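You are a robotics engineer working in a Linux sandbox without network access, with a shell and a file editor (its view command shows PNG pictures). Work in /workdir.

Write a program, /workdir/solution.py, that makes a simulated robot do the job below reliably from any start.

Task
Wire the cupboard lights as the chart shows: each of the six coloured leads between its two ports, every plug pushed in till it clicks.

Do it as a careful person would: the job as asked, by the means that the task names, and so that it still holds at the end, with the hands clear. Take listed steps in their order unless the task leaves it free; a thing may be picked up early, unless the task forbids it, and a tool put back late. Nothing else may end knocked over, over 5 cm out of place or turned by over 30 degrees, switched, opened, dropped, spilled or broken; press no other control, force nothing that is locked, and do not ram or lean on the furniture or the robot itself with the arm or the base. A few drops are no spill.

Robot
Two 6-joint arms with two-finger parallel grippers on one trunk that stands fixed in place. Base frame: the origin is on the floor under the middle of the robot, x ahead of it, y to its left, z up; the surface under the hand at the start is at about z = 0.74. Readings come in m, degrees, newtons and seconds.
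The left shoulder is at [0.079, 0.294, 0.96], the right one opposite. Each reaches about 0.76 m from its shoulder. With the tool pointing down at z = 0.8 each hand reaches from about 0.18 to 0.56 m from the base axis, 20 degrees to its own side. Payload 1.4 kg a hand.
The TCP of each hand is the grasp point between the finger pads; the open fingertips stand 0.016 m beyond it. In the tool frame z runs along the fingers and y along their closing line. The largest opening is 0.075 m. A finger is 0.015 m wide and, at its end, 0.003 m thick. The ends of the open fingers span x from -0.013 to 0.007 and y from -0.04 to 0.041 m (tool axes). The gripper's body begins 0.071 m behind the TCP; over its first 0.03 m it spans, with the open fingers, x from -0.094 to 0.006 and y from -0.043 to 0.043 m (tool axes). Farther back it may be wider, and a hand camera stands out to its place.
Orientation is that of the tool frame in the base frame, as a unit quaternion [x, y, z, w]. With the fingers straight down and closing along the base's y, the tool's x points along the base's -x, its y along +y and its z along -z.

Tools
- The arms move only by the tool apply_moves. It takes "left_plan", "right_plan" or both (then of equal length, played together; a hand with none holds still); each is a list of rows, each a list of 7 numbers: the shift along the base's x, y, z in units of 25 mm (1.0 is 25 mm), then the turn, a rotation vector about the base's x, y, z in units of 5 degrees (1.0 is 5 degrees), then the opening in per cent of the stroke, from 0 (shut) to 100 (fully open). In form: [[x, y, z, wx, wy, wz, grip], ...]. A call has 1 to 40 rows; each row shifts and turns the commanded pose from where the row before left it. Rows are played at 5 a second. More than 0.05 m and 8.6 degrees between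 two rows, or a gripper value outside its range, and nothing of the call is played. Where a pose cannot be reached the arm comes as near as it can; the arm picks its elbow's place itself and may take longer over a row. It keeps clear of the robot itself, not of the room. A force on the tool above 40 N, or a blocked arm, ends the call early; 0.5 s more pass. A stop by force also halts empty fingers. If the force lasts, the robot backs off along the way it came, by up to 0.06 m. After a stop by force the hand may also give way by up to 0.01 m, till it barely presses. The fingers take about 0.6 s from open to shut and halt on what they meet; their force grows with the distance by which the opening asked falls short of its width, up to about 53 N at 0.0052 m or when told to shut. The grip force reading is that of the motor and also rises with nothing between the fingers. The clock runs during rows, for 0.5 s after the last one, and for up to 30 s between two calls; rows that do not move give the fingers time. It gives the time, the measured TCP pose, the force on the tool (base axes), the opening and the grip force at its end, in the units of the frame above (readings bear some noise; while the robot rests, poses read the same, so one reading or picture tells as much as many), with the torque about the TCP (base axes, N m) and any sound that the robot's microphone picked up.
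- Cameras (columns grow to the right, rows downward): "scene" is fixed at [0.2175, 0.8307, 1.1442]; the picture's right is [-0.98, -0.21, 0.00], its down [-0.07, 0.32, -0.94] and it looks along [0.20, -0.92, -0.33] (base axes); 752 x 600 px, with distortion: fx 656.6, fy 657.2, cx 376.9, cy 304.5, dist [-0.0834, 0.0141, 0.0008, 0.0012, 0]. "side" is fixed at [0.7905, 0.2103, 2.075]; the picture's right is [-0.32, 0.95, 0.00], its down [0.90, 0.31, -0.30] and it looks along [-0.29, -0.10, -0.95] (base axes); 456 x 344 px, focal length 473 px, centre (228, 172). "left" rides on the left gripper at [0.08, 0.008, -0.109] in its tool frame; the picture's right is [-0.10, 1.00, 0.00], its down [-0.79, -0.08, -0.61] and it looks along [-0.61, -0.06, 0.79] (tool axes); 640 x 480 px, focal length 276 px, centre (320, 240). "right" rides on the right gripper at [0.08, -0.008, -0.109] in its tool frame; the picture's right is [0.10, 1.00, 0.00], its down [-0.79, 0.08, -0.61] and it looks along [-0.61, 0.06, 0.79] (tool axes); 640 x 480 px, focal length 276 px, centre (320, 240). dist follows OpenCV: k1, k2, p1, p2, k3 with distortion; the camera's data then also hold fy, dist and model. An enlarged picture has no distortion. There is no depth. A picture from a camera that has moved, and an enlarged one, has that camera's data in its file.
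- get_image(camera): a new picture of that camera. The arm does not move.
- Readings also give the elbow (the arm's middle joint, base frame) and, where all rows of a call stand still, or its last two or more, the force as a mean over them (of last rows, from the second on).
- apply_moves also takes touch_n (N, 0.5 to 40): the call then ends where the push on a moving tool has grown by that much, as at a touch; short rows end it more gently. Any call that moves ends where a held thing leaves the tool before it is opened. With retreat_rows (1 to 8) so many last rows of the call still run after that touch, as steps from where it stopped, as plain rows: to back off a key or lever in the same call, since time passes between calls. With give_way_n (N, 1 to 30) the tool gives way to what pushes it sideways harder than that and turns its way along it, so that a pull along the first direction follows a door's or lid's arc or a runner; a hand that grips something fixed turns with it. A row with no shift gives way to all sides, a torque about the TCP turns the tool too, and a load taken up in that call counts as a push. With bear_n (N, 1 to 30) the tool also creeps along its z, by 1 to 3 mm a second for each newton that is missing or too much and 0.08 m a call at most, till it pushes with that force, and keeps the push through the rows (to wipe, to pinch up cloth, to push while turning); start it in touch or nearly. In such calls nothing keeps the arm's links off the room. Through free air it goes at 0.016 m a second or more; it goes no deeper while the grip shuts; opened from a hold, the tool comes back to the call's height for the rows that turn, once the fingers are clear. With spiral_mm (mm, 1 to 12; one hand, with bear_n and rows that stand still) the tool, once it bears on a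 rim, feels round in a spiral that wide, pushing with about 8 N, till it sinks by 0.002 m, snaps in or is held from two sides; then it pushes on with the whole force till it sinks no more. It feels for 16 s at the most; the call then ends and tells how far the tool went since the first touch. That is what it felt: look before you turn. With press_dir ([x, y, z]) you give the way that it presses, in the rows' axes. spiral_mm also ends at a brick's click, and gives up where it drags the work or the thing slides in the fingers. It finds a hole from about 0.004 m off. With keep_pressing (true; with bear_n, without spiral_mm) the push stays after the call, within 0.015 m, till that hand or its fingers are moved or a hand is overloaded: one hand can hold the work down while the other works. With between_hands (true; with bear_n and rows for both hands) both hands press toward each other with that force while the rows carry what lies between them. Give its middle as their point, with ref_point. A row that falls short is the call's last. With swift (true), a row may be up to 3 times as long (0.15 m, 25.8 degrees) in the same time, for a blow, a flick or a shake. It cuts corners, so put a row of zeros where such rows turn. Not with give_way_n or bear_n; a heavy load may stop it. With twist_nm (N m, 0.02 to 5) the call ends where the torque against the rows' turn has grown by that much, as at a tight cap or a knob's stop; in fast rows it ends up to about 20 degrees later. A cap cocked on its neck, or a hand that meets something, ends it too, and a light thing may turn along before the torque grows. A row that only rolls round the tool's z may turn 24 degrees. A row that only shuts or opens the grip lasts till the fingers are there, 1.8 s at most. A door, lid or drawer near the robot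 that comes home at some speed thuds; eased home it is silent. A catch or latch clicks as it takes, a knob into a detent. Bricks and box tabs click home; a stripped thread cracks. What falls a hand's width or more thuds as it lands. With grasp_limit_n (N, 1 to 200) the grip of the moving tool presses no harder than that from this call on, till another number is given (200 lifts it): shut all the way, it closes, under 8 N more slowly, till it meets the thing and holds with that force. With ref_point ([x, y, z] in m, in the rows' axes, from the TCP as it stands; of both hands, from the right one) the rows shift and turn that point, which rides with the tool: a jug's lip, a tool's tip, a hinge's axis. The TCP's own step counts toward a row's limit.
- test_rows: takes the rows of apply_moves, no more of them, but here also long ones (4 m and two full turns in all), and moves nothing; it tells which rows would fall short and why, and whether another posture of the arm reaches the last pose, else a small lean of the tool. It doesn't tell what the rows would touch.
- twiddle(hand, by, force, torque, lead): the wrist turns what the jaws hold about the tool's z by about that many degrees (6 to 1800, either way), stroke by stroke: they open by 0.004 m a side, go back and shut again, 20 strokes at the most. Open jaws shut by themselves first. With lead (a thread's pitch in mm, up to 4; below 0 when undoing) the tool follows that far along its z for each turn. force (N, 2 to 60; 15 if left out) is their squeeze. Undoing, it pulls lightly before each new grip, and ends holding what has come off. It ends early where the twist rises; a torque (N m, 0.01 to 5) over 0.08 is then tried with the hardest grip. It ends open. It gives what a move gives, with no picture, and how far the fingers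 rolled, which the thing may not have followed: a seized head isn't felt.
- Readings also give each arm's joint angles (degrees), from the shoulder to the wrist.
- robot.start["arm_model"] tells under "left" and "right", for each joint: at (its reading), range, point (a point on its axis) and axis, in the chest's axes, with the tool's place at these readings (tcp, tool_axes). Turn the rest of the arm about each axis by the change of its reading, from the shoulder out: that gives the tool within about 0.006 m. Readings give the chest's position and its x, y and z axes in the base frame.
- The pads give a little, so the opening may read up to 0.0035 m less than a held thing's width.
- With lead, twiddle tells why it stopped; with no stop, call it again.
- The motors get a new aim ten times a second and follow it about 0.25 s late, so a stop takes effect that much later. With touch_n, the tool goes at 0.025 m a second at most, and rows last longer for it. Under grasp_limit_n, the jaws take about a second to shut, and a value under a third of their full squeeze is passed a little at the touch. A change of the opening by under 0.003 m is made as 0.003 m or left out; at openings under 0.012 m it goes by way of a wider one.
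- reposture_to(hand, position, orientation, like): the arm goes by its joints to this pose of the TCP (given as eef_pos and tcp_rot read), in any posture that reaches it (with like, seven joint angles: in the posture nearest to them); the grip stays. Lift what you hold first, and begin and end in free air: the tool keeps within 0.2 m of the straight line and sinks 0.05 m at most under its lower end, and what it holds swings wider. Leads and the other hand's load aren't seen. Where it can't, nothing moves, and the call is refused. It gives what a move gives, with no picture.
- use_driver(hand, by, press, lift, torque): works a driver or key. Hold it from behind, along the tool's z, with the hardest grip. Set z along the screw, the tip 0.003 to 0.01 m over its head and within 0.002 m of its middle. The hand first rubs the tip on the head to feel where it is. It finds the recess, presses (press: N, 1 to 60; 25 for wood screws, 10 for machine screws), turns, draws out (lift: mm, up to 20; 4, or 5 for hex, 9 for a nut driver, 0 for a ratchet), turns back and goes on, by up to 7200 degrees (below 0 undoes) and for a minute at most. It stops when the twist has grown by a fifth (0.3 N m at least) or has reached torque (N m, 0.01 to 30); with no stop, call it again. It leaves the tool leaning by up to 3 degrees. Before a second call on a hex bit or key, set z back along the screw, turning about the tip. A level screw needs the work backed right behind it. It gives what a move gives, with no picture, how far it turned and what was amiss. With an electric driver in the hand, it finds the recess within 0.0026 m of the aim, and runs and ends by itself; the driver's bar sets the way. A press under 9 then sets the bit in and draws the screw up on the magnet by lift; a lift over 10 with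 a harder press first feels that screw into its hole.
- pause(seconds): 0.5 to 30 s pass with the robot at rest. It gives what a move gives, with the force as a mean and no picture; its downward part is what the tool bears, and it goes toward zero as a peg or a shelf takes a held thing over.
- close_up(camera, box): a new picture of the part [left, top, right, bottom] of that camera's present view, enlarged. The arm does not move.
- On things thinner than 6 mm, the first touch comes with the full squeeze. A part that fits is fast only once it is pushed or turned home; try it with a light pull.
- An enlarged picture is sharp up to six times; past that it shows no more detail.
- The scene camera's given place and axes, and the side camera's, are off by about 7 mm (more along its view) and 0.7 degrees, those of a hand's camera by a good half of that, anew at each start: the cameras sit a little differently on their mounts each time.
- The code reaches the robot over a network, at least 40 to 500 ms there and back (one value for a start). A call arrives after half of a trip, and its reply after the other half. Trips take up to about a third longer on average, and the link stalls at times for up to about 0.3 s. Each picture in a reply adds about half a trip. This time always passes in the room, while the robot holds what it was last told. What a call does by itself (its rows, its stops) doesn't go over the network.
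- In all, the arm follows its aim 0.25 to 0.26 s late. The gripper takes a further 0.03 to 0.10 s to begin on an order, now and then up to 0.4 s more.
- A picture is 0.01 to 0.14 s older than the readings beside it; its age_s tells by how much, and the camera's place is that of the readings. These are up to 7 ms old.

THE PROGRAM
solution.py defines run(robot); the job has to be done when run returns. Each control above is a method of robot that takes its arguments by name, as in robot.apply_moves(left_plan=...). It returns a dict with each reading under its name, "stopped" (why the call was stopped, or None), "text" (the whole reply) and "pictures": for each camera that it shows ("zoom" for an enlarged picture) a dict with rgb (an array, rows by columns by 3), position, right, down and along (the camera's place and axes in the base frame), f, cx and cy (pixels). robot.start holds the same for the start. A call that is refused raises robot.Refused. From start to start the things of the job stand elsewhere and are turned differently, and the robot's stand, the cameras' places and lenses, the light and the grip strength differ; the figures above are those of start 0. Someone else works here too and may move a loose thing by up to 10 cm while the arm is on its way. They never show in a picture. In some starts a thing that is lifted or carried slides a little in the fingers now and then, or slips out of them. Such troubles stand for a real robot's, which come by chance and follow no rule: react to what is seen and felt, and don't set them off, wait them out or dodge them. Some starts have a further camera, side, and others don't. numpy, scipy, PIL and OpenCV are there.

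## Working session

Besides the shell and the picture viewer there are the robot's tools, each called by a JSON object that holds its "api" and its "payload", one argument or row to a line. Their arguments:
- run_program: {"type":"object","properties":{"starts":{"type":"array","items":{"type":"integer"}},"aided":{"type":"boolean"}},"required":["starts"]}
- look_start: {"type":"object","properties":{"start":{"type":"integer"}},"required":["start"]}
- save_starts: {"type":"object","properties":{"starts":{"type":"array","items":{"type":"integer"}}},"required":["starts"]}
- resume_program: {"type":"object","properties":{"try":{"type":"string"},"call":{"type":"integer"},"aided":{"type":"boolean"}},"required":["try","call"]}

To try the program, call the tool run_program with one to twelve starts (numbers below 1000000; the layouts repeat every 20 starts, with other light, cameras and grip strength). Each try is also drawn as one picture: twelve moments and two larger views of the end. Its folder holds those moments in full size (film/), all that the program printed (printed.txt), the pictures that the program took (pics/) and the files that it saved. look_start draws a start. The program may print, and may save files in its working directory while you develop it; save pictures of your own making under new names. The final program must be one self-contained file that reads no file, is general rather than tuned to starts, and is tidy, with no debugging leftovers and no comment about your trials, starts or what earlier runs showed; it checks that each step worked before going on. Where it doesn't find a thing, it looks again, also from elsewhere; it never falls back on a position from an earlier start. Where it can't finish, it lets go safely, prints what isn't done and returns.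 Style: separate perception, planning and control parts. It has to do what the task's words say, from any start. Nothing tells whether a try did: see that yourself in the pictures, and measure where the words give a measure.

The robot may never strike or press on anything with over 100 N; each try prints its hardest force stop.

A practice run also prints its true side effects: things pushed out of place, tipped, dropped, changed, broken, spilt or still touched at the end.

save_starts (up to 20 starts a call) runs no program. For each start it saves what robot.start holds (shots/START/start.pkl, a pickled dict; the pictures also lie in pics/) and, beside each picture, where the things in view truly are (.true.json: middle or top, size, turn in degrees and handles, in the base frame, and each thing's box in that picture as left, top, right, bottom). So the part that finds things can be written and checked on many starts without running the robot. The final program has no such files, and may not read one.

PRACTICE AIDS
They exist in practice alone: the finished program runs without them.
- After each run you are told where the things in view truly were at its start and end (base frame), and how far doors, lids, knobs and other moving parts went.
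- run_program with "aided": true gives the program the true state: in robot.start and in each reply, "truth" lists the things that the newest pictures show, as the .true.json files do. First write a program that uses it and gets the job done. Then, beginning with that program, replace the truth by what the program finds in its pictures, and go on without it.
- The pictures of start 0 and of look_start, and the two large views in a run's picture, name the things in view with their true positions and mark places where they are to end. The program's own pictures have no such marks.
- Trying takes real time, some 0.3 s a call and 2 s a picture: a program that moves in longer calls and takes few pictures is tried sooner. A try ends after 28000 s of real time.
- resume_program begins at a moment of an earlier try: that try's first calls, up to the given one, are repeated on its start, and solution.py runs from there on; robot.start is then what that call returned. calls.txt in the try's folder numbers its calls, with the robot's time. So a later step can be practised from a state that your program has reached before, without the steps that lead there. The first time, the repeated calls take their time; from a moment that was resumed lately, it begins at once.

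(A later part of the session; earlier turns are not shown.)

```bash
cd /workdir && cat src/40*.py src/50*.py
```

```text
# --------------------------------------------------------------------------------------
# Calibration
# --------------------------------------------------------------------------------------
class Calibration:
    """Where one hand and its camera truly are in the board frame, given the joint readings.

    The unknowns are an offset for each joint, the hand's shift at the end of the arm, the
    camera's turn on the hand and the board's place. They are fitted to all sightings of
    ports; what is left over at the latest sighting is put down to the joints' play.
    """
    OFFSETS, HAND, CAMERA, BOARD = slice(0, 6), slice(6, 9), slice(9, 12), slice(12, 16)
    DOUBT = np.r_[np.radians([1.0, 1.5, 1.5, 2.5, 2.5, 2.5]), [0.006] * 3, np.radians([0.4] * 3),
                  0.1, 0.2, 0.0015, 0.3]
    PLAY = np.radians([0.15, 0.08, 0.08, 0.12, 0.15, 0.15])
    PIXEL_DOUBT = 0.001     # radians
    PIVOT = FINGER_APEX * [1, 0, 1]

    def __init__(self, chain, given_seat):
        self.chain, self.given_seat = chain, given_seat
        self.prior = np.r_[np.zeros(12), BOARD_GUESS, 0.0]
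        self.state = self.prior.copy()
        self.sightings = []
        self.seat_shift = np.zeros(3)
        self.play = np.zeros(6)

    @property
    def board(self):
        """The board frame in the base frame."""
        x, y, z, yaw = self.state[self.BOARD]
        return Pose(turn([0, 0, yaw]), np.array([x, y, z]))

    @property
    def hand(self):
        return Pose(np.eye(3), self.state[self.HAND])

    @property
    def seat(self):
        """The camera in the tool frame; its errors turn it about the fingertips."""
        rotation = turn(self.state[self.CAMERA])
        return Pose(rotation, self.PIVOT + self.seat_shift - rotation @ self.PIVOT) @ self.given_seat

    def tool(self, q):
        return self.board.inverse() @ self.chain.forward(q + self.state[self.OFFSETS] + self.play)[0] @ self.hand

    def camera(self, q):
        return self.tool(q) @ self.seat

    def jacobian(self, q):
        """The tool's Jacobian in the board's axes."""
        return np.kron(np.eye(2), self.board.R.T) @ self.chain.forward(q + self.state[self.OFFSETS])[1]

    def target(self, tool):
        """The pose in the base frame at which the arm's end puts the tool there."""
        return self.board @ tool @ self.hand.inverse()

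    def joints(self, tool, near):
        """The joint readings at which the tool has this pose."""
        offsets = self.state[self.OFFSETS] + self.play
        return self.chain.inverse(self.target(tool), near + offsets) - offsets

    def expect_board(self, other):
        """Begin from where the other arm has found the board."""
        self.prior[self.BOARD] = self.state[self.BOARD] = other.state[self.BOARD]

    def shift_seat(self, shift):
        """The camera is found to sit this much farther on the hand; its own place stays."""
        self.seat_shift += shift
        self.state[self.HAND] -= shift

    def add(self, view, pixels):
        """Take in a sighting of ports, {port: pixel}, and put the view at its fitted pose."""
        flat = (np.array(list(pixels.values())) - view.centre) / view.f
        self.sightings.append((view.q, PORTS[list(pixels)], flat))
        self.play = np.zeros(6)
        for _ in range(8):
            normal = np.diag(self.DOUBT ** -2.0)
            gradient = normal @ (self.prior - self.state)
            for sighting in self.sightings:
                miss, by_state, covariance = self._linearise(*sighting)
                weighed = np.linalg.solve(covariance, np.c_[by_state, miss])
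                excess = max(0.0, miss @ weighed[:, -1] / len(miss) - 3) if len(self.sightings) > 4 else 0.0
                normal += by_state.T @ weighed[:, :-1] / (1 + excess / 10)
                gradient += by_state.T @ weighed[:, -1] / (1 + excess / 10)
            step = np.linalg.solve(normal, gradient)
            self.state += step
            if np.abs(step).max() < 1e-3:
                break
        miss, by_state, covariance = self._linearise(*self.sightings[-1])
        self.play = self.PLAY ** 2 * (by_state[:, self.OFFSETS].T @ np.linalg.solve(covariance, miss))
        view.pose = self.camera(view.q)

    def _linearise(self, q, points, flat):
        """A sighting's miss, how it changes with the unknowns, and its covariance."""
        tool = self.tool(q)
        view = View(None, 1.0, np.zeros(2), q, tool @ self.seat)
        camera, none, up = view.pose.p, np.zeros((3, 3)), np.array([0.0, 0.0, 1.0])
        by_joints = self.jacobian(q)
        by_joints[:3] -= skew(camera - tool(-self.hand.p)) @ by_joints[3:]
        by_hand = np.block([[tool.R, -skew(camera - tool(self.PIVOT)) @ tool.R], [none, tool.R]])
        by_board = np.c_[np.r_[-self.board.R.T, none], np.r_[-np.cross(up, camera), -up]]
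        by_state = view.pixel_jacobian(points) @ np.hstack([by_joints, by_hand, by_board])
        by_play = by_state[:, self.OFFSETS] * self.PLAY
        miss = (flat - view.project(points)).ravel()
        return miss, by_state, by_play @ by_play.T + self.PIXEL_DOUBT ** 2 * np.eye(len(miss))


# --------------------------------------------------------------------------------------
# Planning: poses and the order of work
# --------------------------------------------------------------------------------------
HANG=2.0
GRASP_PITCH = 35.0      # the fingers' front edges then stand upright, clear of the devices
PAD_TIP, FINGER_HEEL = np.array([0.002, 0.0, 0.016]), np.array([0.007, 0.0, 0.016])


def at_height(pose, height):
    return pose.shifted([0, 0, height - pose.p[2]])


def count_near(places, point, radius):
    return sum(np.linalg.norm((place - point)[:2]) < radius for place in places)


def pinch_pose(point, yaw=0.0, pitch=GRASP_PITCH):
    """The tool's pose with the fingertips on either side of a point, and down to its height."""
    axes = tool_axes(yaw, pitch)
    return Pose(axes, point - np.r_[axes[:2] @ PAD_TIP, axes[2] @ FINGER_HEEL])


def plug_grasp(along=-0.009):
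    """The tool's pose in the frame of a plug that it holds for pushing in."""
    return pinch_pose(np.array([along, 0, -BODY_WIDTH / 2]))


def held_in(tool, plug):
    """How a plug sits in the tool's frame once the fingers have shut on it: centred and square."""
    held, across = tool.inverse() @ plug, np.array([0.0, 1.0, 0.0])
    ahead = unit(held.R[:, 0] * [1, 0, 1])
    return Pose(np.c_[ahead, across, np.cross(ahead, across)], held.p * [1, 0, 1])


def overview_pose(x, y):
    """The tool's pose from which its camera sees the table from this point onward."""
    return Pose(tool_axes(0, 0), np.array([x + 0.095, y, 0.16]))


def viewpoint(plugs):
    """The point from which onward to see these plugs between the open fingers."""
    places = np.array([plug.p for plug in plugs])
    return np.clip(places[:, 0].min() - 0.11, -0.33, -0.2), places[:, 1].mean()


def spiral(radius, pitch=0.0015):
    """Offsets in the plane of the devices' fronts, winding out from the middle and back in."""
    turns = np.arange(1, 8 * (round(radius / pitch) + 1) + 1) / 8
    radii = np.minimum(pitch * turns, radius * (turns[-1] - turns))
    return radii[:, None] * np.c_[0 * turns, np.cos(2 * np.pi * turns), np.sin(2 * np.pi * turns)]


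def loop_of(colour):
    """Points of the loop in which a lead will lie once both its plugs are in."""
    left, right = (PORTS[port, 1] for port in CHART[colour])
    depth = 0.215 - 0.28 * (left - right)
    angles = np.linspace(0, np.pi, 120)
    across, along = np.sign(np.cos(angles)) * np.abs(np.cos(angles)) ** 0.7, np.sin(angles) ** 0.7
    return np.c_[-depth * along, (left + right) / 2 + (left - right) / 2 * across]


def next_lead(lying, seated, setbacks):
    """The lead to go on with: one that is half done, else the first of the order in which
    the finished loops cover the fewest plugs that still lie about. A lead that gives much
    trouble waits for the others."""
    todo = [colour for colour, ports in CHART.items() if not seated.issuperset(ports)]
    if not todo:
        return None
    fewest = min(setbacks[colour] // 6 for colour in todo)
    fresh = [colour for colour in todo if setbacks[colour] // 6 == fewest]
    for colour in fresh:
        if seated.intersection(CHART[colour]):
            return colour
    covering = {(a, b): sum(np.exp(-(np.linalg.norm(loop_of(a) - plug.p[:2], axis=1).min() / 0.022) ** 2)
                            for plug in lying[b])
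                for a, b in itertools.permutations(todo, 2)}
    orders = [order for order in itertools.permutations(todo) if order[0] in fresh]
    return min(orders, key=lambda order: sum(covering[pair] for pair in itertools.combinations(order, 2)))[0]


def plug_choices(plugs, seated):
    """A (plug, port) for each loose plug. It is best to begin with the plug whose way leads
    off from the other one, which else is dragged along."""
    ports = [port for port in CHART[plugs[0].colour] if port not in seated]
    if len(plugs) == 1:
        return [(plugs[0], min(ports, key=lambda port: abs(PORTS[port, 1] - plugs[0].pose.p[1])))]
    left, right = sorted(plugs, key=lambda plug: -plug.pose.p[1])
    choices = [(left, ports[0]), (right, ports[1])]
    return choices if left.pose.p[1] + right.pose.p[1] < PORTS[ports, 1].sum() else choices[::-1]


# --------------------------------------------------------------------------------------
# Planning: where to take hold
# --------------------------------------------------------------------------------------
def grid(xs, ys, zs):
    return np.stack(np.meshgrid(xs, ys, zs), -1).reshape(-1, 3)


ROW_SPAN = np.arange(-0.70, 0.07, 0.004)
BOARD_POINTS = np.vstack([grid(BASE_PLATE_X, ROW_SPAN, np.linspace(0.002, BASE_PLATE_HEIGHT, 3)),
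                          grid(0.0, ROW_SPAN, np.linspace(BASE_PLATE_HEIGHT, DEVICE_HEIGHT, 5)),
                          grid(CHART_X, ROW_SPAN[::5], np.arange(0.08, 0.2, 0.02))])
STAND_POINTS = grid(STAND_X, np.arange(-0.5, 0.5, 0.02), np.arange(TABLE_Z, STAND_Z + 0.01, 0.015))     # base frame
PLUG_SURFACE = np.vstack([circle(x, 0.008 if abs(x) < BODY_LENGTH / 2 + 0.001 else 0.0035, 12)
                          for x in np.linspace(-0.024, 0.024, 25)])
PLUG_SURFACE[:, 1:] = np.clip(PLUG_SURFACE[:, 1:], -BODY_WIDTH / 2, BODY_WIDTH / 2)
SEATED_SURFACE = np.vstack([PLUG_SURFACE, grid(np.arange(-0.044, -0.024, 0.002), [-0.002, 0.002], 0.0)])
ABOVE_PLUG = ConvexHull(grid([-0.03, 0.026], [-0.006, 0.006], [0.012, 0.08])).equations
AROUND_PLUG = ConvexHull(PLUG_SURFACE).equations


@functools.lru_cache
def hand_planes(opening):
    """The bounding planes of each part of the hand, in the tool frame."""
    fingers = [(FINGER_HULL + [0, opening / 2, 0]) * [1, side, 1] for side in (-1, 1)]
    return [ConvexHull(part).equations for part in (*fingers, HAND_BODY_HULL, CAMERA_HULL)]


def clearance(points, pose, *hulls):
    """How far these points keep from convex hulls at a pose, at the least."""
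    local = pose.inverse()(points)
    local = local[np.linalg.norm(local, axis=1) < 0.19]
    return min((local @ planes[:, :3].T + planes[:, 3]).max(1).min(initial=1.0) for planes in hulls)


@dataclass
class Pinch:
    """A way to take hold of a lead: the tool's pose in the frame of its plug, and the opening."""
    pose: Pose
    opening: float
    cost: float = 0.0
    lifts: bool = True          # else the plug is only dragged
    most_turn: float = 180.0    # by how much the plug can be turned with this hold


class LoosePlug:
    """A plug on the table and what is near it: solid things as points, and the cords as a map."""
    DRAG_COST = 1.3

    def __init__(self, table, colour, pose, others, seated, board, cord=None):
        """Given a cord, the plug is not in sight, but only thought to be at that cord's end."""
        self.table, self.colour, self.pose, self.in_sight = table, colour, pose, cord is None
        self.cord = table.cord(colour, pose, 0.16) if self.in_sight else cord
        own = table.near(pose, self.cord)
        self.clutter = np.maximum(table.clutter(colour, own), np.float32(0.3) * ~table.seen)
        self.hanging = table.clutter(colour, own, {LEAD_OF_PORT[port] for port in seated})
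        self.fixed = np.vstack([BOARD_POINTS, board.inverse()(STAND_POINTS)]
                               + [seated_plug(port)(SEATED_SURFACE) for port in seated])
        self.others = np.reshape([other(PLUG_SURFACE) for other in others], (-1, 3))
        self.anchors = [seated_plug(port)([SLEEVE_END, 0, 0]) for port in CHART[colour] if port in seated]

    def cords_at(self, points):
        return self.table.at(self.clutter, self.table.flat(points))

    def hanging_over(self, points):
        """How much shows of the cords of seated plugs, which may hang in the air above these points."""
        column = np.vstack([points * [1, 1, 0] + [0, 0, height] for height in np.arange(0.012, PORT_HEIGHT, 0.004)])
        return self.table.at(self.hanging, self.table.flat(column)).max()

    def hindrance(self, tool, opening, width, above=0.0):
        """The cost of what is in the way of fingers that come down and shut on something this
        wide. Loose things make it a last resort; fixed ones bar it."""
        way = [tool.shifted([0, 0, height]) for height in np.arange(0, 0.045, 0.011)]
        room, spare = (min(clearance(points, pose, *hand_planes(opening)) for pose in way)
                       for points in (self.fixed, self.others))
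        across = np.arange(width / 2 + 0.002, opening / 2 + 0.0035, 0.001)
        swept = tool(grid(np.linspace(-0.003, 0.006, 5), np.r_[-across, across], PAD_TIP[2]))
        cords = self.cords_at(np.c_[swept[:, :2], np.full(len(swept), CORD_RADIUS)]).max()
        over_cords = tool(FINGER_HEEL)[2] > 2 * CORD_RADIUS
        worst = max(ramp(room, 0.006, 0.001), 2 * ramp(spare, 0.005, -0.003), (0.9 if over_cords else 2.0) * cords,
                    HANG * self.hanging_over(swept), above)
        return np.inf if room < 0.001 else worst + 2.0 * (worst >= 1)

    def grasps(self):
        """The ways to lift the plug so that it can be pushed in."""
        plug = self.pose
        if not self.in_sight or clearance(self.fixed, plug, ABOVE_PLUG) < 0.001:
            return
        for along, opening in itertools.product((-0.009, -0.006, -0.011), (0.026, 0.021)):
            top = plug(grid(along + np.linspace(-0.01, 0.004, 8), np.linspace(-0.005, 0.005, 6), BODY_WIDTH / 2))
            hindrance = self.hindrance(plug @ plug_grasp(along), opening, BODY_WIDTH, 2 * self.cords_at(top).max())
            yield Pinch(plug_grasp(along), opening, hindrance + 30 * (abs(along + 0.009) + 0.026 - opening))

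    def holds(self):
        """The ways to take hold of the plug or its cord so as to drag it."""
        plug, cord = self.pose, self.cord
        places = []     # the fingertips' place, yaw, width of what they take, cost, most turn
        if self.in_sight:
            for along, tips in itertools.product((-0.008, 0.0, 0.008), (0.0, 0.005)):
                places.append((plug([along, 0, tips - BODY_WIDTH / 2]), plug.yaw, BODY_WIDTH, 20 * tips, 180))
            places.append((plug([SLEEVE_END + 0.005, 0, -BODY_WIDTH / 2]), plug.yaw, 0.008, 0.2, 90))
        for index in range(2 if self.in_sight else 6, min(len(cord) - 1, 30), 2):
            x, y = cord[index - 1] - cord[index + 1]
            places.append((np.r_[cord[index], -0.0005], np.degrees(np.arctan2(y, x)), 2 * CORD_RADIUS,
                           0.4 + 0.03 * index, 30))
        for (point, yaw, width, cost, most_turn), pitch, flip in itertools.product(places, (35, 18, 0), (0, 180)):
            if abs(wrapped(yaw + flip)) <= 105:
                tool, opening = pinch_pose(point, yaw + flip, pitch), width + 0.011
                hindrance = self.hindrance(tool, opening, width, 0.9 * self.cords_at(point[None])[0])
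                extra = self.DRAG_COST + hindrance + (GRASP_PITCH + flip - pitch) / 500
                yield Pinch(plug.inverse() @ tool, opening, cost + extra, False, most_turn)

    def free_spots(self, port, shunned):
        """Other places for the plug, where it can well be taken, the best first."""
        rated, plug = [], self.pose
        for x, aside, yaw in itertools.product(np.arange(-0.15, -0.07, 0.015), np.arange(-0.09, 0.091, 0.015),
                                               range(-60, 61, 20)):
            spot = lying_plug(x, plug.p[1] + aside, yaw)
            sleeve, way = spot([SLEEVE_END, 0, 0]), np.linalg.norm(spot.p - plug.p)
            taut = any(np.linalg.norm(sleeve - anchor) > 0.68 * CORD_LENGTH for anchor in self.anchors)
            if way > 0.025 and not taut and PORTS[-1, 1] - 0.02 < spot.p[1] < 0.02:
                cords = self.cords_at(spot(grid(np.arange(-0.02, 0.021, 0.004), np.arange(-0.02, 0.021, 0.004), -0.004)))
                crossed = self.cords_at(np.linspace(plug.p, spot.p, 40)[10:]).max()
                rated.append((5 * cords.mean() + 0.5 * cords.max() + 0.25 * crossed + 2 * way + 3 * abs(x + 0.11) + abs(yaw) / 300
                              + 2 * abs(spot.p[1] - PORTS[port, 1]) + 0.3 * count_near(shunned, spot.p, 0.02), spot))
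        return [spot for _, spot in sorted(rated, key=lambda item: item[0])]

    def drag_path(self, pinch, spot):
        """The tool's way that slides the plug to a spot and then turns it, or None if it is barred."""
        plug = self.pose
        angle = np.clip(wrapped(spot.yaw - plug.yaw), -pinch.most_turn, pinch.most_turn)
        start = wrapped((plug @ pinch.pose).yaw + 180)
        angle = np.clip(start + angle, -80, 80) - start
        slid = [plug.shifted(share * (spot.p - plug.p)) for share in np.linspace(0.2, 1, 5)]
        turned = [lying_plug(*spot.p[:2], plug.yaw + share * angle) for share in np.linspace(0.25, 1, 4)]
        least = min(0.002, clearance(self.fixed, plug, AROUND_PLUG))
        for pose in slid + turned:
            if (clearance(self.fixed, pose @ pinch.pose, *hand_planes(pinch.opening)) < 0.002
                    or clearance(self.fixed, pose, AROUND_PLUG) < least):
                return None
        return [pose @ pinch.pose for pose in slid[-1:] + turned[1::2]]


def options(plugs, seated, tried):
    """Each way to go on with a lead's loose plugs, as (plug, port, pinch), the best first.
    Holds near those already tried go down the list."""
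    rated = []
    for rank, (plug, port) in enumerate(plug_choices(plugs, seated)):
        for pinch in itertools.chain(plug.grasps(), plug.holds()):
            repeats = count_near(tried, (plug.pose @ pinch.pose)(PAD_TIP), 0.009)
            rated.append((pinch.cost + 0.5 * rank + 0.8 * repeats, plug, port, pinch))
    return [option for cost, *option in sorted(rated, key=lambda item: item[0]) if cost < np.inf]
```

```bash
cd /workdir && cat src/60*.py src/65*.py
```

```text
# --------------------------------------------------------------------------------------
# Control: one arm
# --------------------------------------------------------------------------------------
def camera_pose(picture):
    axes = np.array([picture["right"], picture["down"], picture["along"]], float).T
    return Pose(turn(rotvec_of(axes)), np.array(picture["position"], float))


class Setback(Exception):
    """A step did not work out."""


def attempt(step, *arguments):
    """Take a step, and tell whether it has worked."""
    try:
        step(*arguments)
        return True
    except Setback as setback:
        print(f"Setback: {setback}.")
        return False


class Arm:
    """One arm, moved and seen in the board frame.

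    Each joint is a spring with friction between its aim and its reading. The aims are kept
    track of, so that they can lead the joints by their friction and by the load to be borne.
    """
    STIFFNESS = np.array([80.0, 80.0, 80.0, 13.5, 13.5, 13.5])       # N m per radian
    STICTION = np.radians([0.17, 0.75, 0.5, 0.45, 0.3, 0.3])
    SHAKE = np.radians([0.5, 1.3, 1.2, -1.0, 0.7, 0.7])
    FADING = (1.15, -1.1, -1.05, 1.0, 0.95, -0.9, -0.85, 0.8, 0.75, -0.7, -0.65, 0.55, 0.5, -0.4, 0.0)
    MOST_LAG = 0.016        # of the tool behind its aim, in free air

    def __init__(self, robot, side):
        self.robot, self.side = robot, side
        self.sign = 1 if side == "left" else -1
        self.chain = Chain(robot.start, side)
        seat = self.chain.tool.inverse() @ camera_pose(robot.start["pictures"][side])
        self.calibration = Calibration(self.chain, seat)
        self.aim = self.chain.home.copy()
        self.aim_known = True
        self.friction, self.sag = self.STICTION.copy(), np.zeros(6)
        self.opening = STROKE
        self.clicked = False
        self._take(robot.start)

    def _take(self, reply):
        axes = Rotation.from_quat(reply[self.side + "_tcp_rot"]).as_matrix()
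        angles = np.radians(reply[self.side + "_joint angles"])[Chain.JOINTS]
        self.q = self.chain.inverse(Pose(axes, np.array(reply[self.side + "_eef_pos"])), angles)
        self.gap = reply[self.side + "_finger_gap"]
        self._listen(reply)

    def _listen(self, reply):
        """A plug snaps as it goes home, and pops as it comes out."""
        heard = " ".join(line for line in reply["text"].splitlines() if line.startswith("heard"))
        for sound in re.findall("snap|click|pop", heard):
            self.clicked = sound != "pop"

    @property
    def tool(self):
        return self.calibration.tool(self.q)

    def joints_for(self, tool):
        """The joint readings for a pose of the tool, or None if it is out of reach."""
        target = self.calibration.target(tool)
        offset = target.p - self.chain.points[0]
        bearing = np.arctan2(offset[1], offset[0])
        q = self.chain.inverse(target, np.r_[bearing, np.radians([30, 115, 0, 90]), bearing])
        return q - self.calibration.state[Calibration.OFFSETS] if self.chain.reaches(target, q) else None

    def look(self, at=None, zoom=1.0):
        """A picture from the hand's camera, enlarged around a point if one is given."""
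        if at is None:
            reply = self.robot.get_image(camera=self.side)
        else:
            whole = self.view_of(self.robot.start["pictures"][self.side])
            half = whole.centre / zoom
            middle = np.clip(whole.project(at), half, 2 * whole.centre - half)
            box = [int(round(v)) for v in (*(middle - half), *(middle + half))]
            reply = self.robot.close_up(camera=self.side, box=box)
        self._listen(reply)
        picture = reply["pictures"][self.side if at is None else "zoom"]
        self.q = self.chain.inverse(camera_pose(picture) @ self.calibration.given_seat.inverse(), self.q)
        return self.view_of(picture)

    def view_of(self, picture):
        centre = np.array([picture["cx"], picture["cy"]], float)
        return View(np.ascontiguousarray(picture["rgb"]), picture["f"], centre, self.q, self.calibration.camera(self.q))

    def play(self, aims):
        """Send the joints' aims, a row for each, or several where the step is long."""
        steps = [self.aim]
        for q in aims:
            twist = self.chain.forward(steps[-1])[0].twist_to(self.chain.forward(q)[0])
            steps += list(np.linspace(steps[-1], q, steps_for(twist, 0.04) + 1)[1:])
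        grip = float(np.clip(100 * self.opening / STROKE, 0, 100))
        for first in range(0, len(steps) - 1, 40):
            poses = [self.chain.forward(q)[0] for q in steps[first:first + 41]]
            twists = [a.twist_to(b) for a, b in zip(poses, poses[1:])]
            rows = [[*map(float, t[:3] / 0.025), *map(float, np.degrees(t[3:]) / 5), grip] for t in twists]
            try:
                reply = self.robot.apply_moves(**{self.side + "_plan": rows})
            except self.robot.Refused as refusal:
                raise Setback(f"a move is refused: {refusal}") from refusal
            self._take(reply)
            if reply["stopped"]:
                self.aim, self.aim_known = self.q.copy(), False
                raise Setback(reply["stopped"])
            self.aim = steps[first + len(rows)]

    def move(self, *goals, step=0.035, settle=False):
        """Go along straight lines through the goals. Settling shakes the joints ever less,
        which ends their sticking."""
        aims, start = [self.aim], self.calibration.tool(self.aim)
        for goal in goals:
            twist = start.twist_to(goal)
            for share in np.linspace(0, 1, steps_for(twist, step) + 1)[1:]:
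                aims.append(self.calibration.joints(start.nudged(share * twist), aims[-1]))
            start = goal
        if settle:
            aims += [aims[-1] + share * self.SHAKE for share in self.FADING]
        self.play(aims[1:] + aims[-1:])

    def steer(self, goals, forces=np.zeros(3), at=np.zeros(3)):
        """Take small, exact steps through the goals, with a force for each at a point of the tool.
        Returns which way each joint was to go last, and by how much it has fallen short."""
        aims, last = [], self.q
        for goal, force in zip(goals, np.broadcast_to(forces, (len(goals), 3))):
            q = self.calibration.joints(goal, last)
            way = np.clip((q - last) / np.radians(0.1), -1, 1)
            torques = self.calibration.jacobian(q).T @ np.r_[force, np.cross(goal.R @ at, force)]
            aims.append(q + self.sag + way * self.friction + torques / self.STIFFNESS)
            last = q
        self.play([(self.aim + aims[0]) / 2] + aims + aims[-1:])
        return way, last - self.q

    def approach(self, goals, at=np.zeros(3)):
        """Steer through free air, learning the joints' friction and sag. Returns how far a point
        of the tool is off."""
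        way, short = self.steer(goals, at=at)
        short = 0.35 * np.clip(short, -self.STICTION, self.STICTION) * (np.abs(way) == 1)
        self.sag = np.clip(self.sag + short, -2 * self.STICTION, 2 * self.STICTION)
        self.friction = np.clip(self.friction + way * short, 0.3 * self.STICTION, 2.5 * self.STICTION)
        return self.tool(at) - goals[-1](at)

    def grip(self, opening):
        self.opening = opening
        self.play([self.aim] * 2)

    def regain_aim(self):
        """After a stop, or rows that fell short, the aim is known only roughly: in free air, set it anew."""
        pose = self.chain.forward(self.aim)[0]
        if self.aim_known and np.linalg.norm(self.chain.forward(self.q)[0].p - pose.p) < self.MOST_LAG:
            return
        try:
            self._take(self.robot.reposture_to(
                hand=self.side, position=pose.p.tolist(), orientation=Rotation.from_matrix(pose.R).as_quat().tolist(),
                like=np.insert(np.degrees(self.aim), 2, 0.0).tolist()))
            self.aim_known = True
        except self.robot.Refused:
            self.aim, self.aim_known = self.q.copy(), False


# --------------------------------------------------------------------------------------
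# Control: what a hand does
# --------------------------------------------------------------------------------------
TRAVEL_HEIGHT, CARRY_HEIGHT = 0.10, 0.07
ROW_MIDDLE = PORTS[[0, -1], 1].mean()
BEFORE_PORT = np.array([-0.017, 0.0, -0.007])       # with the pin's tip here, the camera sees the port
HOLDING = (BODY_WIDTH - 0.0022, BODY_WIDTH + 0.0008)    # the gap reads within this on a plug's body


class Hand:
    """The steps of the job, as one hand takes them. Each raises Setback if it fails."""
    # x, y from the row's middle toward the arm's own side, z, yaw toward that side, pitch
    SURVEY = ((-0.17, 0.10, 0.13, 0, 40), (-0.14, 0.10, 0.13, 0, 45), (-0.13, -0.02, 0.13, -10, 45),
              (-0.08, 0.05, 0.10, 15, 40), (-0.07, 0.22, 0.09, 0, 30), (-0.09, 0.15, 0.16, -20, 15),
              (-0.17, 0.20, 0.11, -10, 30), (-0.06, 0.30, 0.05, 0, 35), (-0.06, 0.14, 0.05, 0, 35),
              (-0.06, 0.0, 0.05, 0, 35))

    def __init__(self, robot, side):
        self.arm = Arm(robot, side)
        self.table = None
        self.parked = False

    def strain(self, *poses):
        """How awkward it is for the arm to come down to these poses; infinite if one is out of reach."""
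        worst = 0.0
        for pose in (*poses, *(at_height(pose, TRAVEL_HEIGHT) for pose in poses)):
            q = self.arm.joints_for(pose)
            if q is None or q[2] < np.radians(35):
                return np.inf
            worst = max(worst, abs(q[0]) + 2 * max(0.0, np.radians(70) - q[2]))
        return worst

    def within_reach(self, pose):
        """The pose itself, or else one on the way from it to the middle of the arm's range."""
        easy = self.arm.calibration.board.inverse()([0.36, 0.25 * self.arm.sign, 0.0])
        for share in np.linspace(0, 1, 21):
            nearer = pose.shifted(share * (easy - pose.p) * [1, 1, 0])
            q = self.arm.joints_for(nearer)
            if q is not None and q[2] > np.radians(35):
                return nearer
        raise Setback("a pose is out of reach")

    def travel(self, goal, height=TRAVEL_HEIGHT, step=0.035):
        """Go up, across above the leads, and down."""
        arm, self.parked = self.arm, False
        arm.calibration.play[:] = 0
        start = arm.calibration.tool(arm.aim)
        up = [at_height(start, height)] if start.p[2] < height - 0.005 else []
        over = [at_height(goal, height)] if goal.p[2] < height else []
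        arm.move(*up, *over, goal, step=step)
        arm.regain_aim()

    def park(self):
        if not self.parked:
            rest = Pose(tool_axes(0, 0), np.array([0.30, 0.42 * self.arm.sign, TABLE_Z + 0.26]))
            self.travel(self.arm.calibration.board.inverse() @ rest)
            self.parked = True

    def calibrate(self):
        """Look at the row of ports from several sides, then at the hand's own fingertips."""
        arm, calibration = self.arm, self.arm.calibration
        backgrounds = [arm.robot.start["pictures"][arm.side]["rgb"]]
        for aside, (x, y, z, yaw, pitch) in itertools.product((0.0, -0.08, 0.08), self.SURVEY):
            if len(calibration.sightings) < 2:      # the board's place is still unsure
                x, z = min(x, -0.13), max(z, 0.13)
            place = np.array([x, ROW_MIDDLE + arm.sign * y + aside, z])
            if not attempt(lambda: self.travel(self.within_reach(Pose(tool_axes(arm.sign * yaw, pitch), place)))):
                continue
            view = arm.look()
            backgrounds.append(view.rgb)
            ports = track_ports(view, range(len(PORTS)), 0.012) if calibration.sightings else {}
            if len(ports) < 4 and len(calibration.sightings) < 3:
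                ports = identify_ports(view)
            if len(ports) >= 2:
                calibration.add(view, ports)
                self.note_table(view)
            if len(calibration.sightings) >= len(self.SURVEY) and self.table is not None:
                apexes = finger_apexes(view, arm.tool, arm.gap, backgrounds)
                if apexes is not None:
                    calibration.shift_seat(seat_shift(view, arm.tool, arm.gap, apexes))
                    return
        raise Setback(f"the {arm.side} hand could not be calibrated against the ports")

    def note_table(self, view):
        colour = table_colour(view, hand_mask(view, self.arm.tool, self.arm.gap, 0.003))
        self.table = self.table if colour is None else colour

    def map_of(self, view, seated):
        hidden = hand_mask(view, self.arm.tool, self.arm.gap, 0.003)
        hidden |= plug_mask(view, [seated_plug(port) for port in seated], 0.003 * view.f / 0.3)
        return TableMap(view, hidden, self.table)

    def overview(self, x, y, seated):
        self.arm.opening = STROKE
        self.travel(self.within_reach(overview_pose(x, y)))
        view = self.arm.look()
        self.note_table(view)
        return self.map_of(view, seated)

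    def inspect(self, ports):
        """Of these neighbouring ports, those that show empty and those whose plug is short of home."""
        middle = PORTS[ports[len(ports) // 2]]
        self.arm.opening = STROKE
        self.travel(self.within_reach(Pose(tool_axes(0, 25), middle + [-0.05, 0, 0.075])))
        view = self.arm.look(middle, 1.5)
        empty, shares = set(track_ports(view, ports, 0.005)), colour_shares(view.rgb, self.table)
        return empty, {port for port in set(ports) - empty if stands_out(view, shares[LEAD_OF_PORT[port]], port)}

    def close_map(self, point, zoom, seated):
        return self.map_of(self.arm.look(point, zoom), seated)

    def hover(self, colour, plug, pinch, seated):
        """Go to just above a lying plug. Returns its pose as seen from there, or None."""
        self.arm.opening = 0.034
        self.travel((plug @ pinch.pose).shifted([0, 0, 0.05]))
        return self.close_map(plug.p, 2.5, seated).posture(colour, plug)

    def take_hold(self, tool, opening):
        """Come down to a pose and shut the fingers."""
        arm = self.arm

        def above(*heights):
            return [tool.shifted([0, 0, height]) for height in heights]

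        arm.opening = opening
        arm.move(*above(0.045, 0.03), step=0.01)
        if np.linalg.norm(arm.approach(above(0.026, 0.022))) > 0.0015:
            arm.approach(above(0.018))
        arm.steer(above(0.014, 0.01, 0.006, 0.003))
        arm.steer([tool])
        if np.linalg.norm(arm.tool.p - tool.p) > 0.0015:
            arm.steer([tool])
        if arm.tool.p[2] > tool.p[2] + 0.003:       # a raised cord yields to a light push
            arm.steer([tool], np.array([0.0, 0.0, -2.5]))
        if arm.tool.p[2] > tool.p[2] + 0.005:
            raise Setback("the fingers have met something on the way down")
        arm.grip(0.0)
        arm.clicked = False

    def take_plug(self, colour, plug, pinch):
        """Shut the fingers on a plug's body. Returns the plug's pose in the tool's frame."""
        self.take_hold(plug @ pinch.pose, pinch.opening)
        self.check_hold(colour)
        return held_in(self.arm.tool, plug)

    def check_hold(self, colour):
        if not HOLDING[0] < self.arm.gap < HOLDING[1]:
            raise Setback(f"the fingers do not hold the {colour} plug by its body")

    def drag(self, colour, start, opening, path):
        """Slide a part of a lead over the table, beneath whatever lies across it."""
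        self.take_hold(start, opening)
        if self.arm.gap < 0.001:
            raise Setback(f"the fingers have missed the {colour} lead")
        self.arm.steer([start.shifted([0, 0, 0.003])])
        self.arm.move(*[tool.shifted([0, 0, 0.004]) for tool in path], step=0.01)

    def lay_down(self, tool):
        """Put what the fingers hold back on the table, with the tool at this pose."""
        self.travel(tool.shifted([0, 0, 0.025]), CARRY_HEIGHT, step=0.02)
        self.arm.steer([tool.shifted([0, 0, height]) for height in (0.018, 0.012, 0.007, 0.003, 0.002)])

    def let_go(self):
        """Open the fingers a little and draw them up and back."""
        arm = self.arm
        arm.grip(min(arm.opening if arm.opening > 0 else arm.gap + 0.011, STROKE))
        tool = arm.tool
        if tool.p[2] < TRAVEL_HEIGHT - 0.03:
            arm.move(tool.shifted([-0.003, 0, 0.03]), at_height(tool.shifted([-0.015, 0, 0]), TRAVEL_HEIGHT), step=0.015)

    def sight(self, colour, port, held, seated):
        """In front of a port, see where the empty ports are and how the plug sits in the fingers."""
        arm = self.arm
        self.check_hold(colour)
        view = arm.look(PORTS[port] - [0.015, 0, 0], 2.0)
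        ports = track_ports(view, set(range(len(PORTS))) - seated, 0.005)
        if ports:
            arm.calibration.add(view, ports)
        sits = plug_in_hand(view, colour_shares(view.rgb, self.table)[colour], arm.tool, arm.gap, held)
        if sits and abs(held.twist_to(sits)[4]) > np.radians(9):
            raise Setback(f"the {colour} plug has turned in the fingers")
        return sits or held

    def plug_in(self, colour, port, held, seated):
        """Carry a plug to its port and push it in till it clicks."""
        arm = self.arm
        before = plug_at(port, colour, BEFORE_PORT) @ held.inverse()
        if np.linalg.norm(arm.tool.p - before.p) > 0.02:
            self.travel(before.shifted([-0.03, 0, 0.015]), CARRY_HEIGHT, step=0.02)
        for radius in (0.004, 0.005, 0.006):
            arm.move(before, step=0.01, settle=True)
            if np.linalg.norm(arm.tool.p - before.p) > 0.013:
                raise Setback(f"something holds the {colour} lead back")
            pin = Pin(arm, colour, port, self.sight(colour, port, held, seated))
            if pin.push_home(pin.feel_for_hole(radius)):
                return
            pin.withdraw()
        raise Setback(f"the {colour} plug does not go into {PORT_NAMES[port]}")


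class Pin:
    """The pin of a held plug, steered by the offset of its tip from a port's mouth."""
    INWARD = np.array([1.0, 0.0, -0.1])
    WIGGLE = np.radians(2.2)
    PUSHES = (12, 16, 20, 24, 28, 30)       # newtons

    def __init__(self, arm, colour, port, held):
        self.arm, self.port, self.held = arm, port, held
        self.colour, self.point = colour, held(pin_tip(colour))

    @property
    def tip(self):
        return self.arm.tool(self.point) - PORTS[self.port]

    def poses(self, tips, leans=np.zeros(3)):
        return [plug_at(self.port, self.colour, tip, lean) @ self.held.inverse()
                for tip, lean in zip(tips, np.broadcast_to(leans, (len(tips), 3)))]

    def press(self, push, around=np.zeros((2, 3))):
        """Push lightly along the port's axis, at these offsets from it."""
        self.arm.steer(self.poses(around + self.tip * [1, 0, 0]), push * self.INWARD, self.point)

    def shove(self, push):
        """Build up a push, or a pull, wiggle the plug under it, and ease off again."""
        shares = np.r_[0.3, 0.6, 0.8, np.ones(8), 0.7, 0.4, 0.15, 0.0]
        leans = self.WIGGLE * np.vstack([np.zeros((4, 3)), circle(0.0, 1.0, 6), np.zeros((5, 3))])
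        self.arm.steer(self.poses([self.tip * [1, 0, 0]] * len(shares), leans),
                       push * shares[:, None] * self.INWARD, self.point)

    def feel_for_hole(self, radius):
        """Touch the port with the pin and feel round. Returns how far in the tip is once it has
        surely left the rim."""
        arm = self.arm
        arm.approach(self.poses([[-0.014, 0, -0.002], [-0.011, 0, 0]]), self.point)
        for x in (-0.008, -0.005, -0.003):
            if np.abs(arm.approach(self.poses([[x, 0, 0]]), self.point)[1:]).max() < 0.001 and x > -0.006:
                break
        arm.steer(self.poses([[-0.001, 0, 0], [0.001, 0, 0], [0.003, 0, 0]]), at=self.point)
        self.press(2.0)
        touch = self.tip[0]
        self.press(3.0, spiral(radius))
        return min(0.0015, touch + 0.004)

    def push_home(self, inside=-np.inf):
        """Push ever harder, unless the tip stays short of this depth. Tells whether it has clicked."""
        for push in self.PUSHES:
            try:
                self.shove(push)
            except Setback:
                if not self.arm.clicked:
                    raise
            if self.arm.clicked or (push >= 16 and self.tip[0] < inside):
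                break
        return self.arm.clicked

    def withdraw(self):
        """Pull the pin out of the port, as gently as will do."""
        for pull in (0, 3, 6, 10, 14, 18, 23):
            if pull < 8:
                self.arm.steer(self.poses([[-0.009, 0, 0]] * 2), -pull * self.INWARD, self.point)
            else:
                self.shove(-pull)
            if self.tip[0] < -0.004:
                return
        raise Setback(f"the {self.colour} plug sticks in {PORT_NAMES[self.port]}")
```

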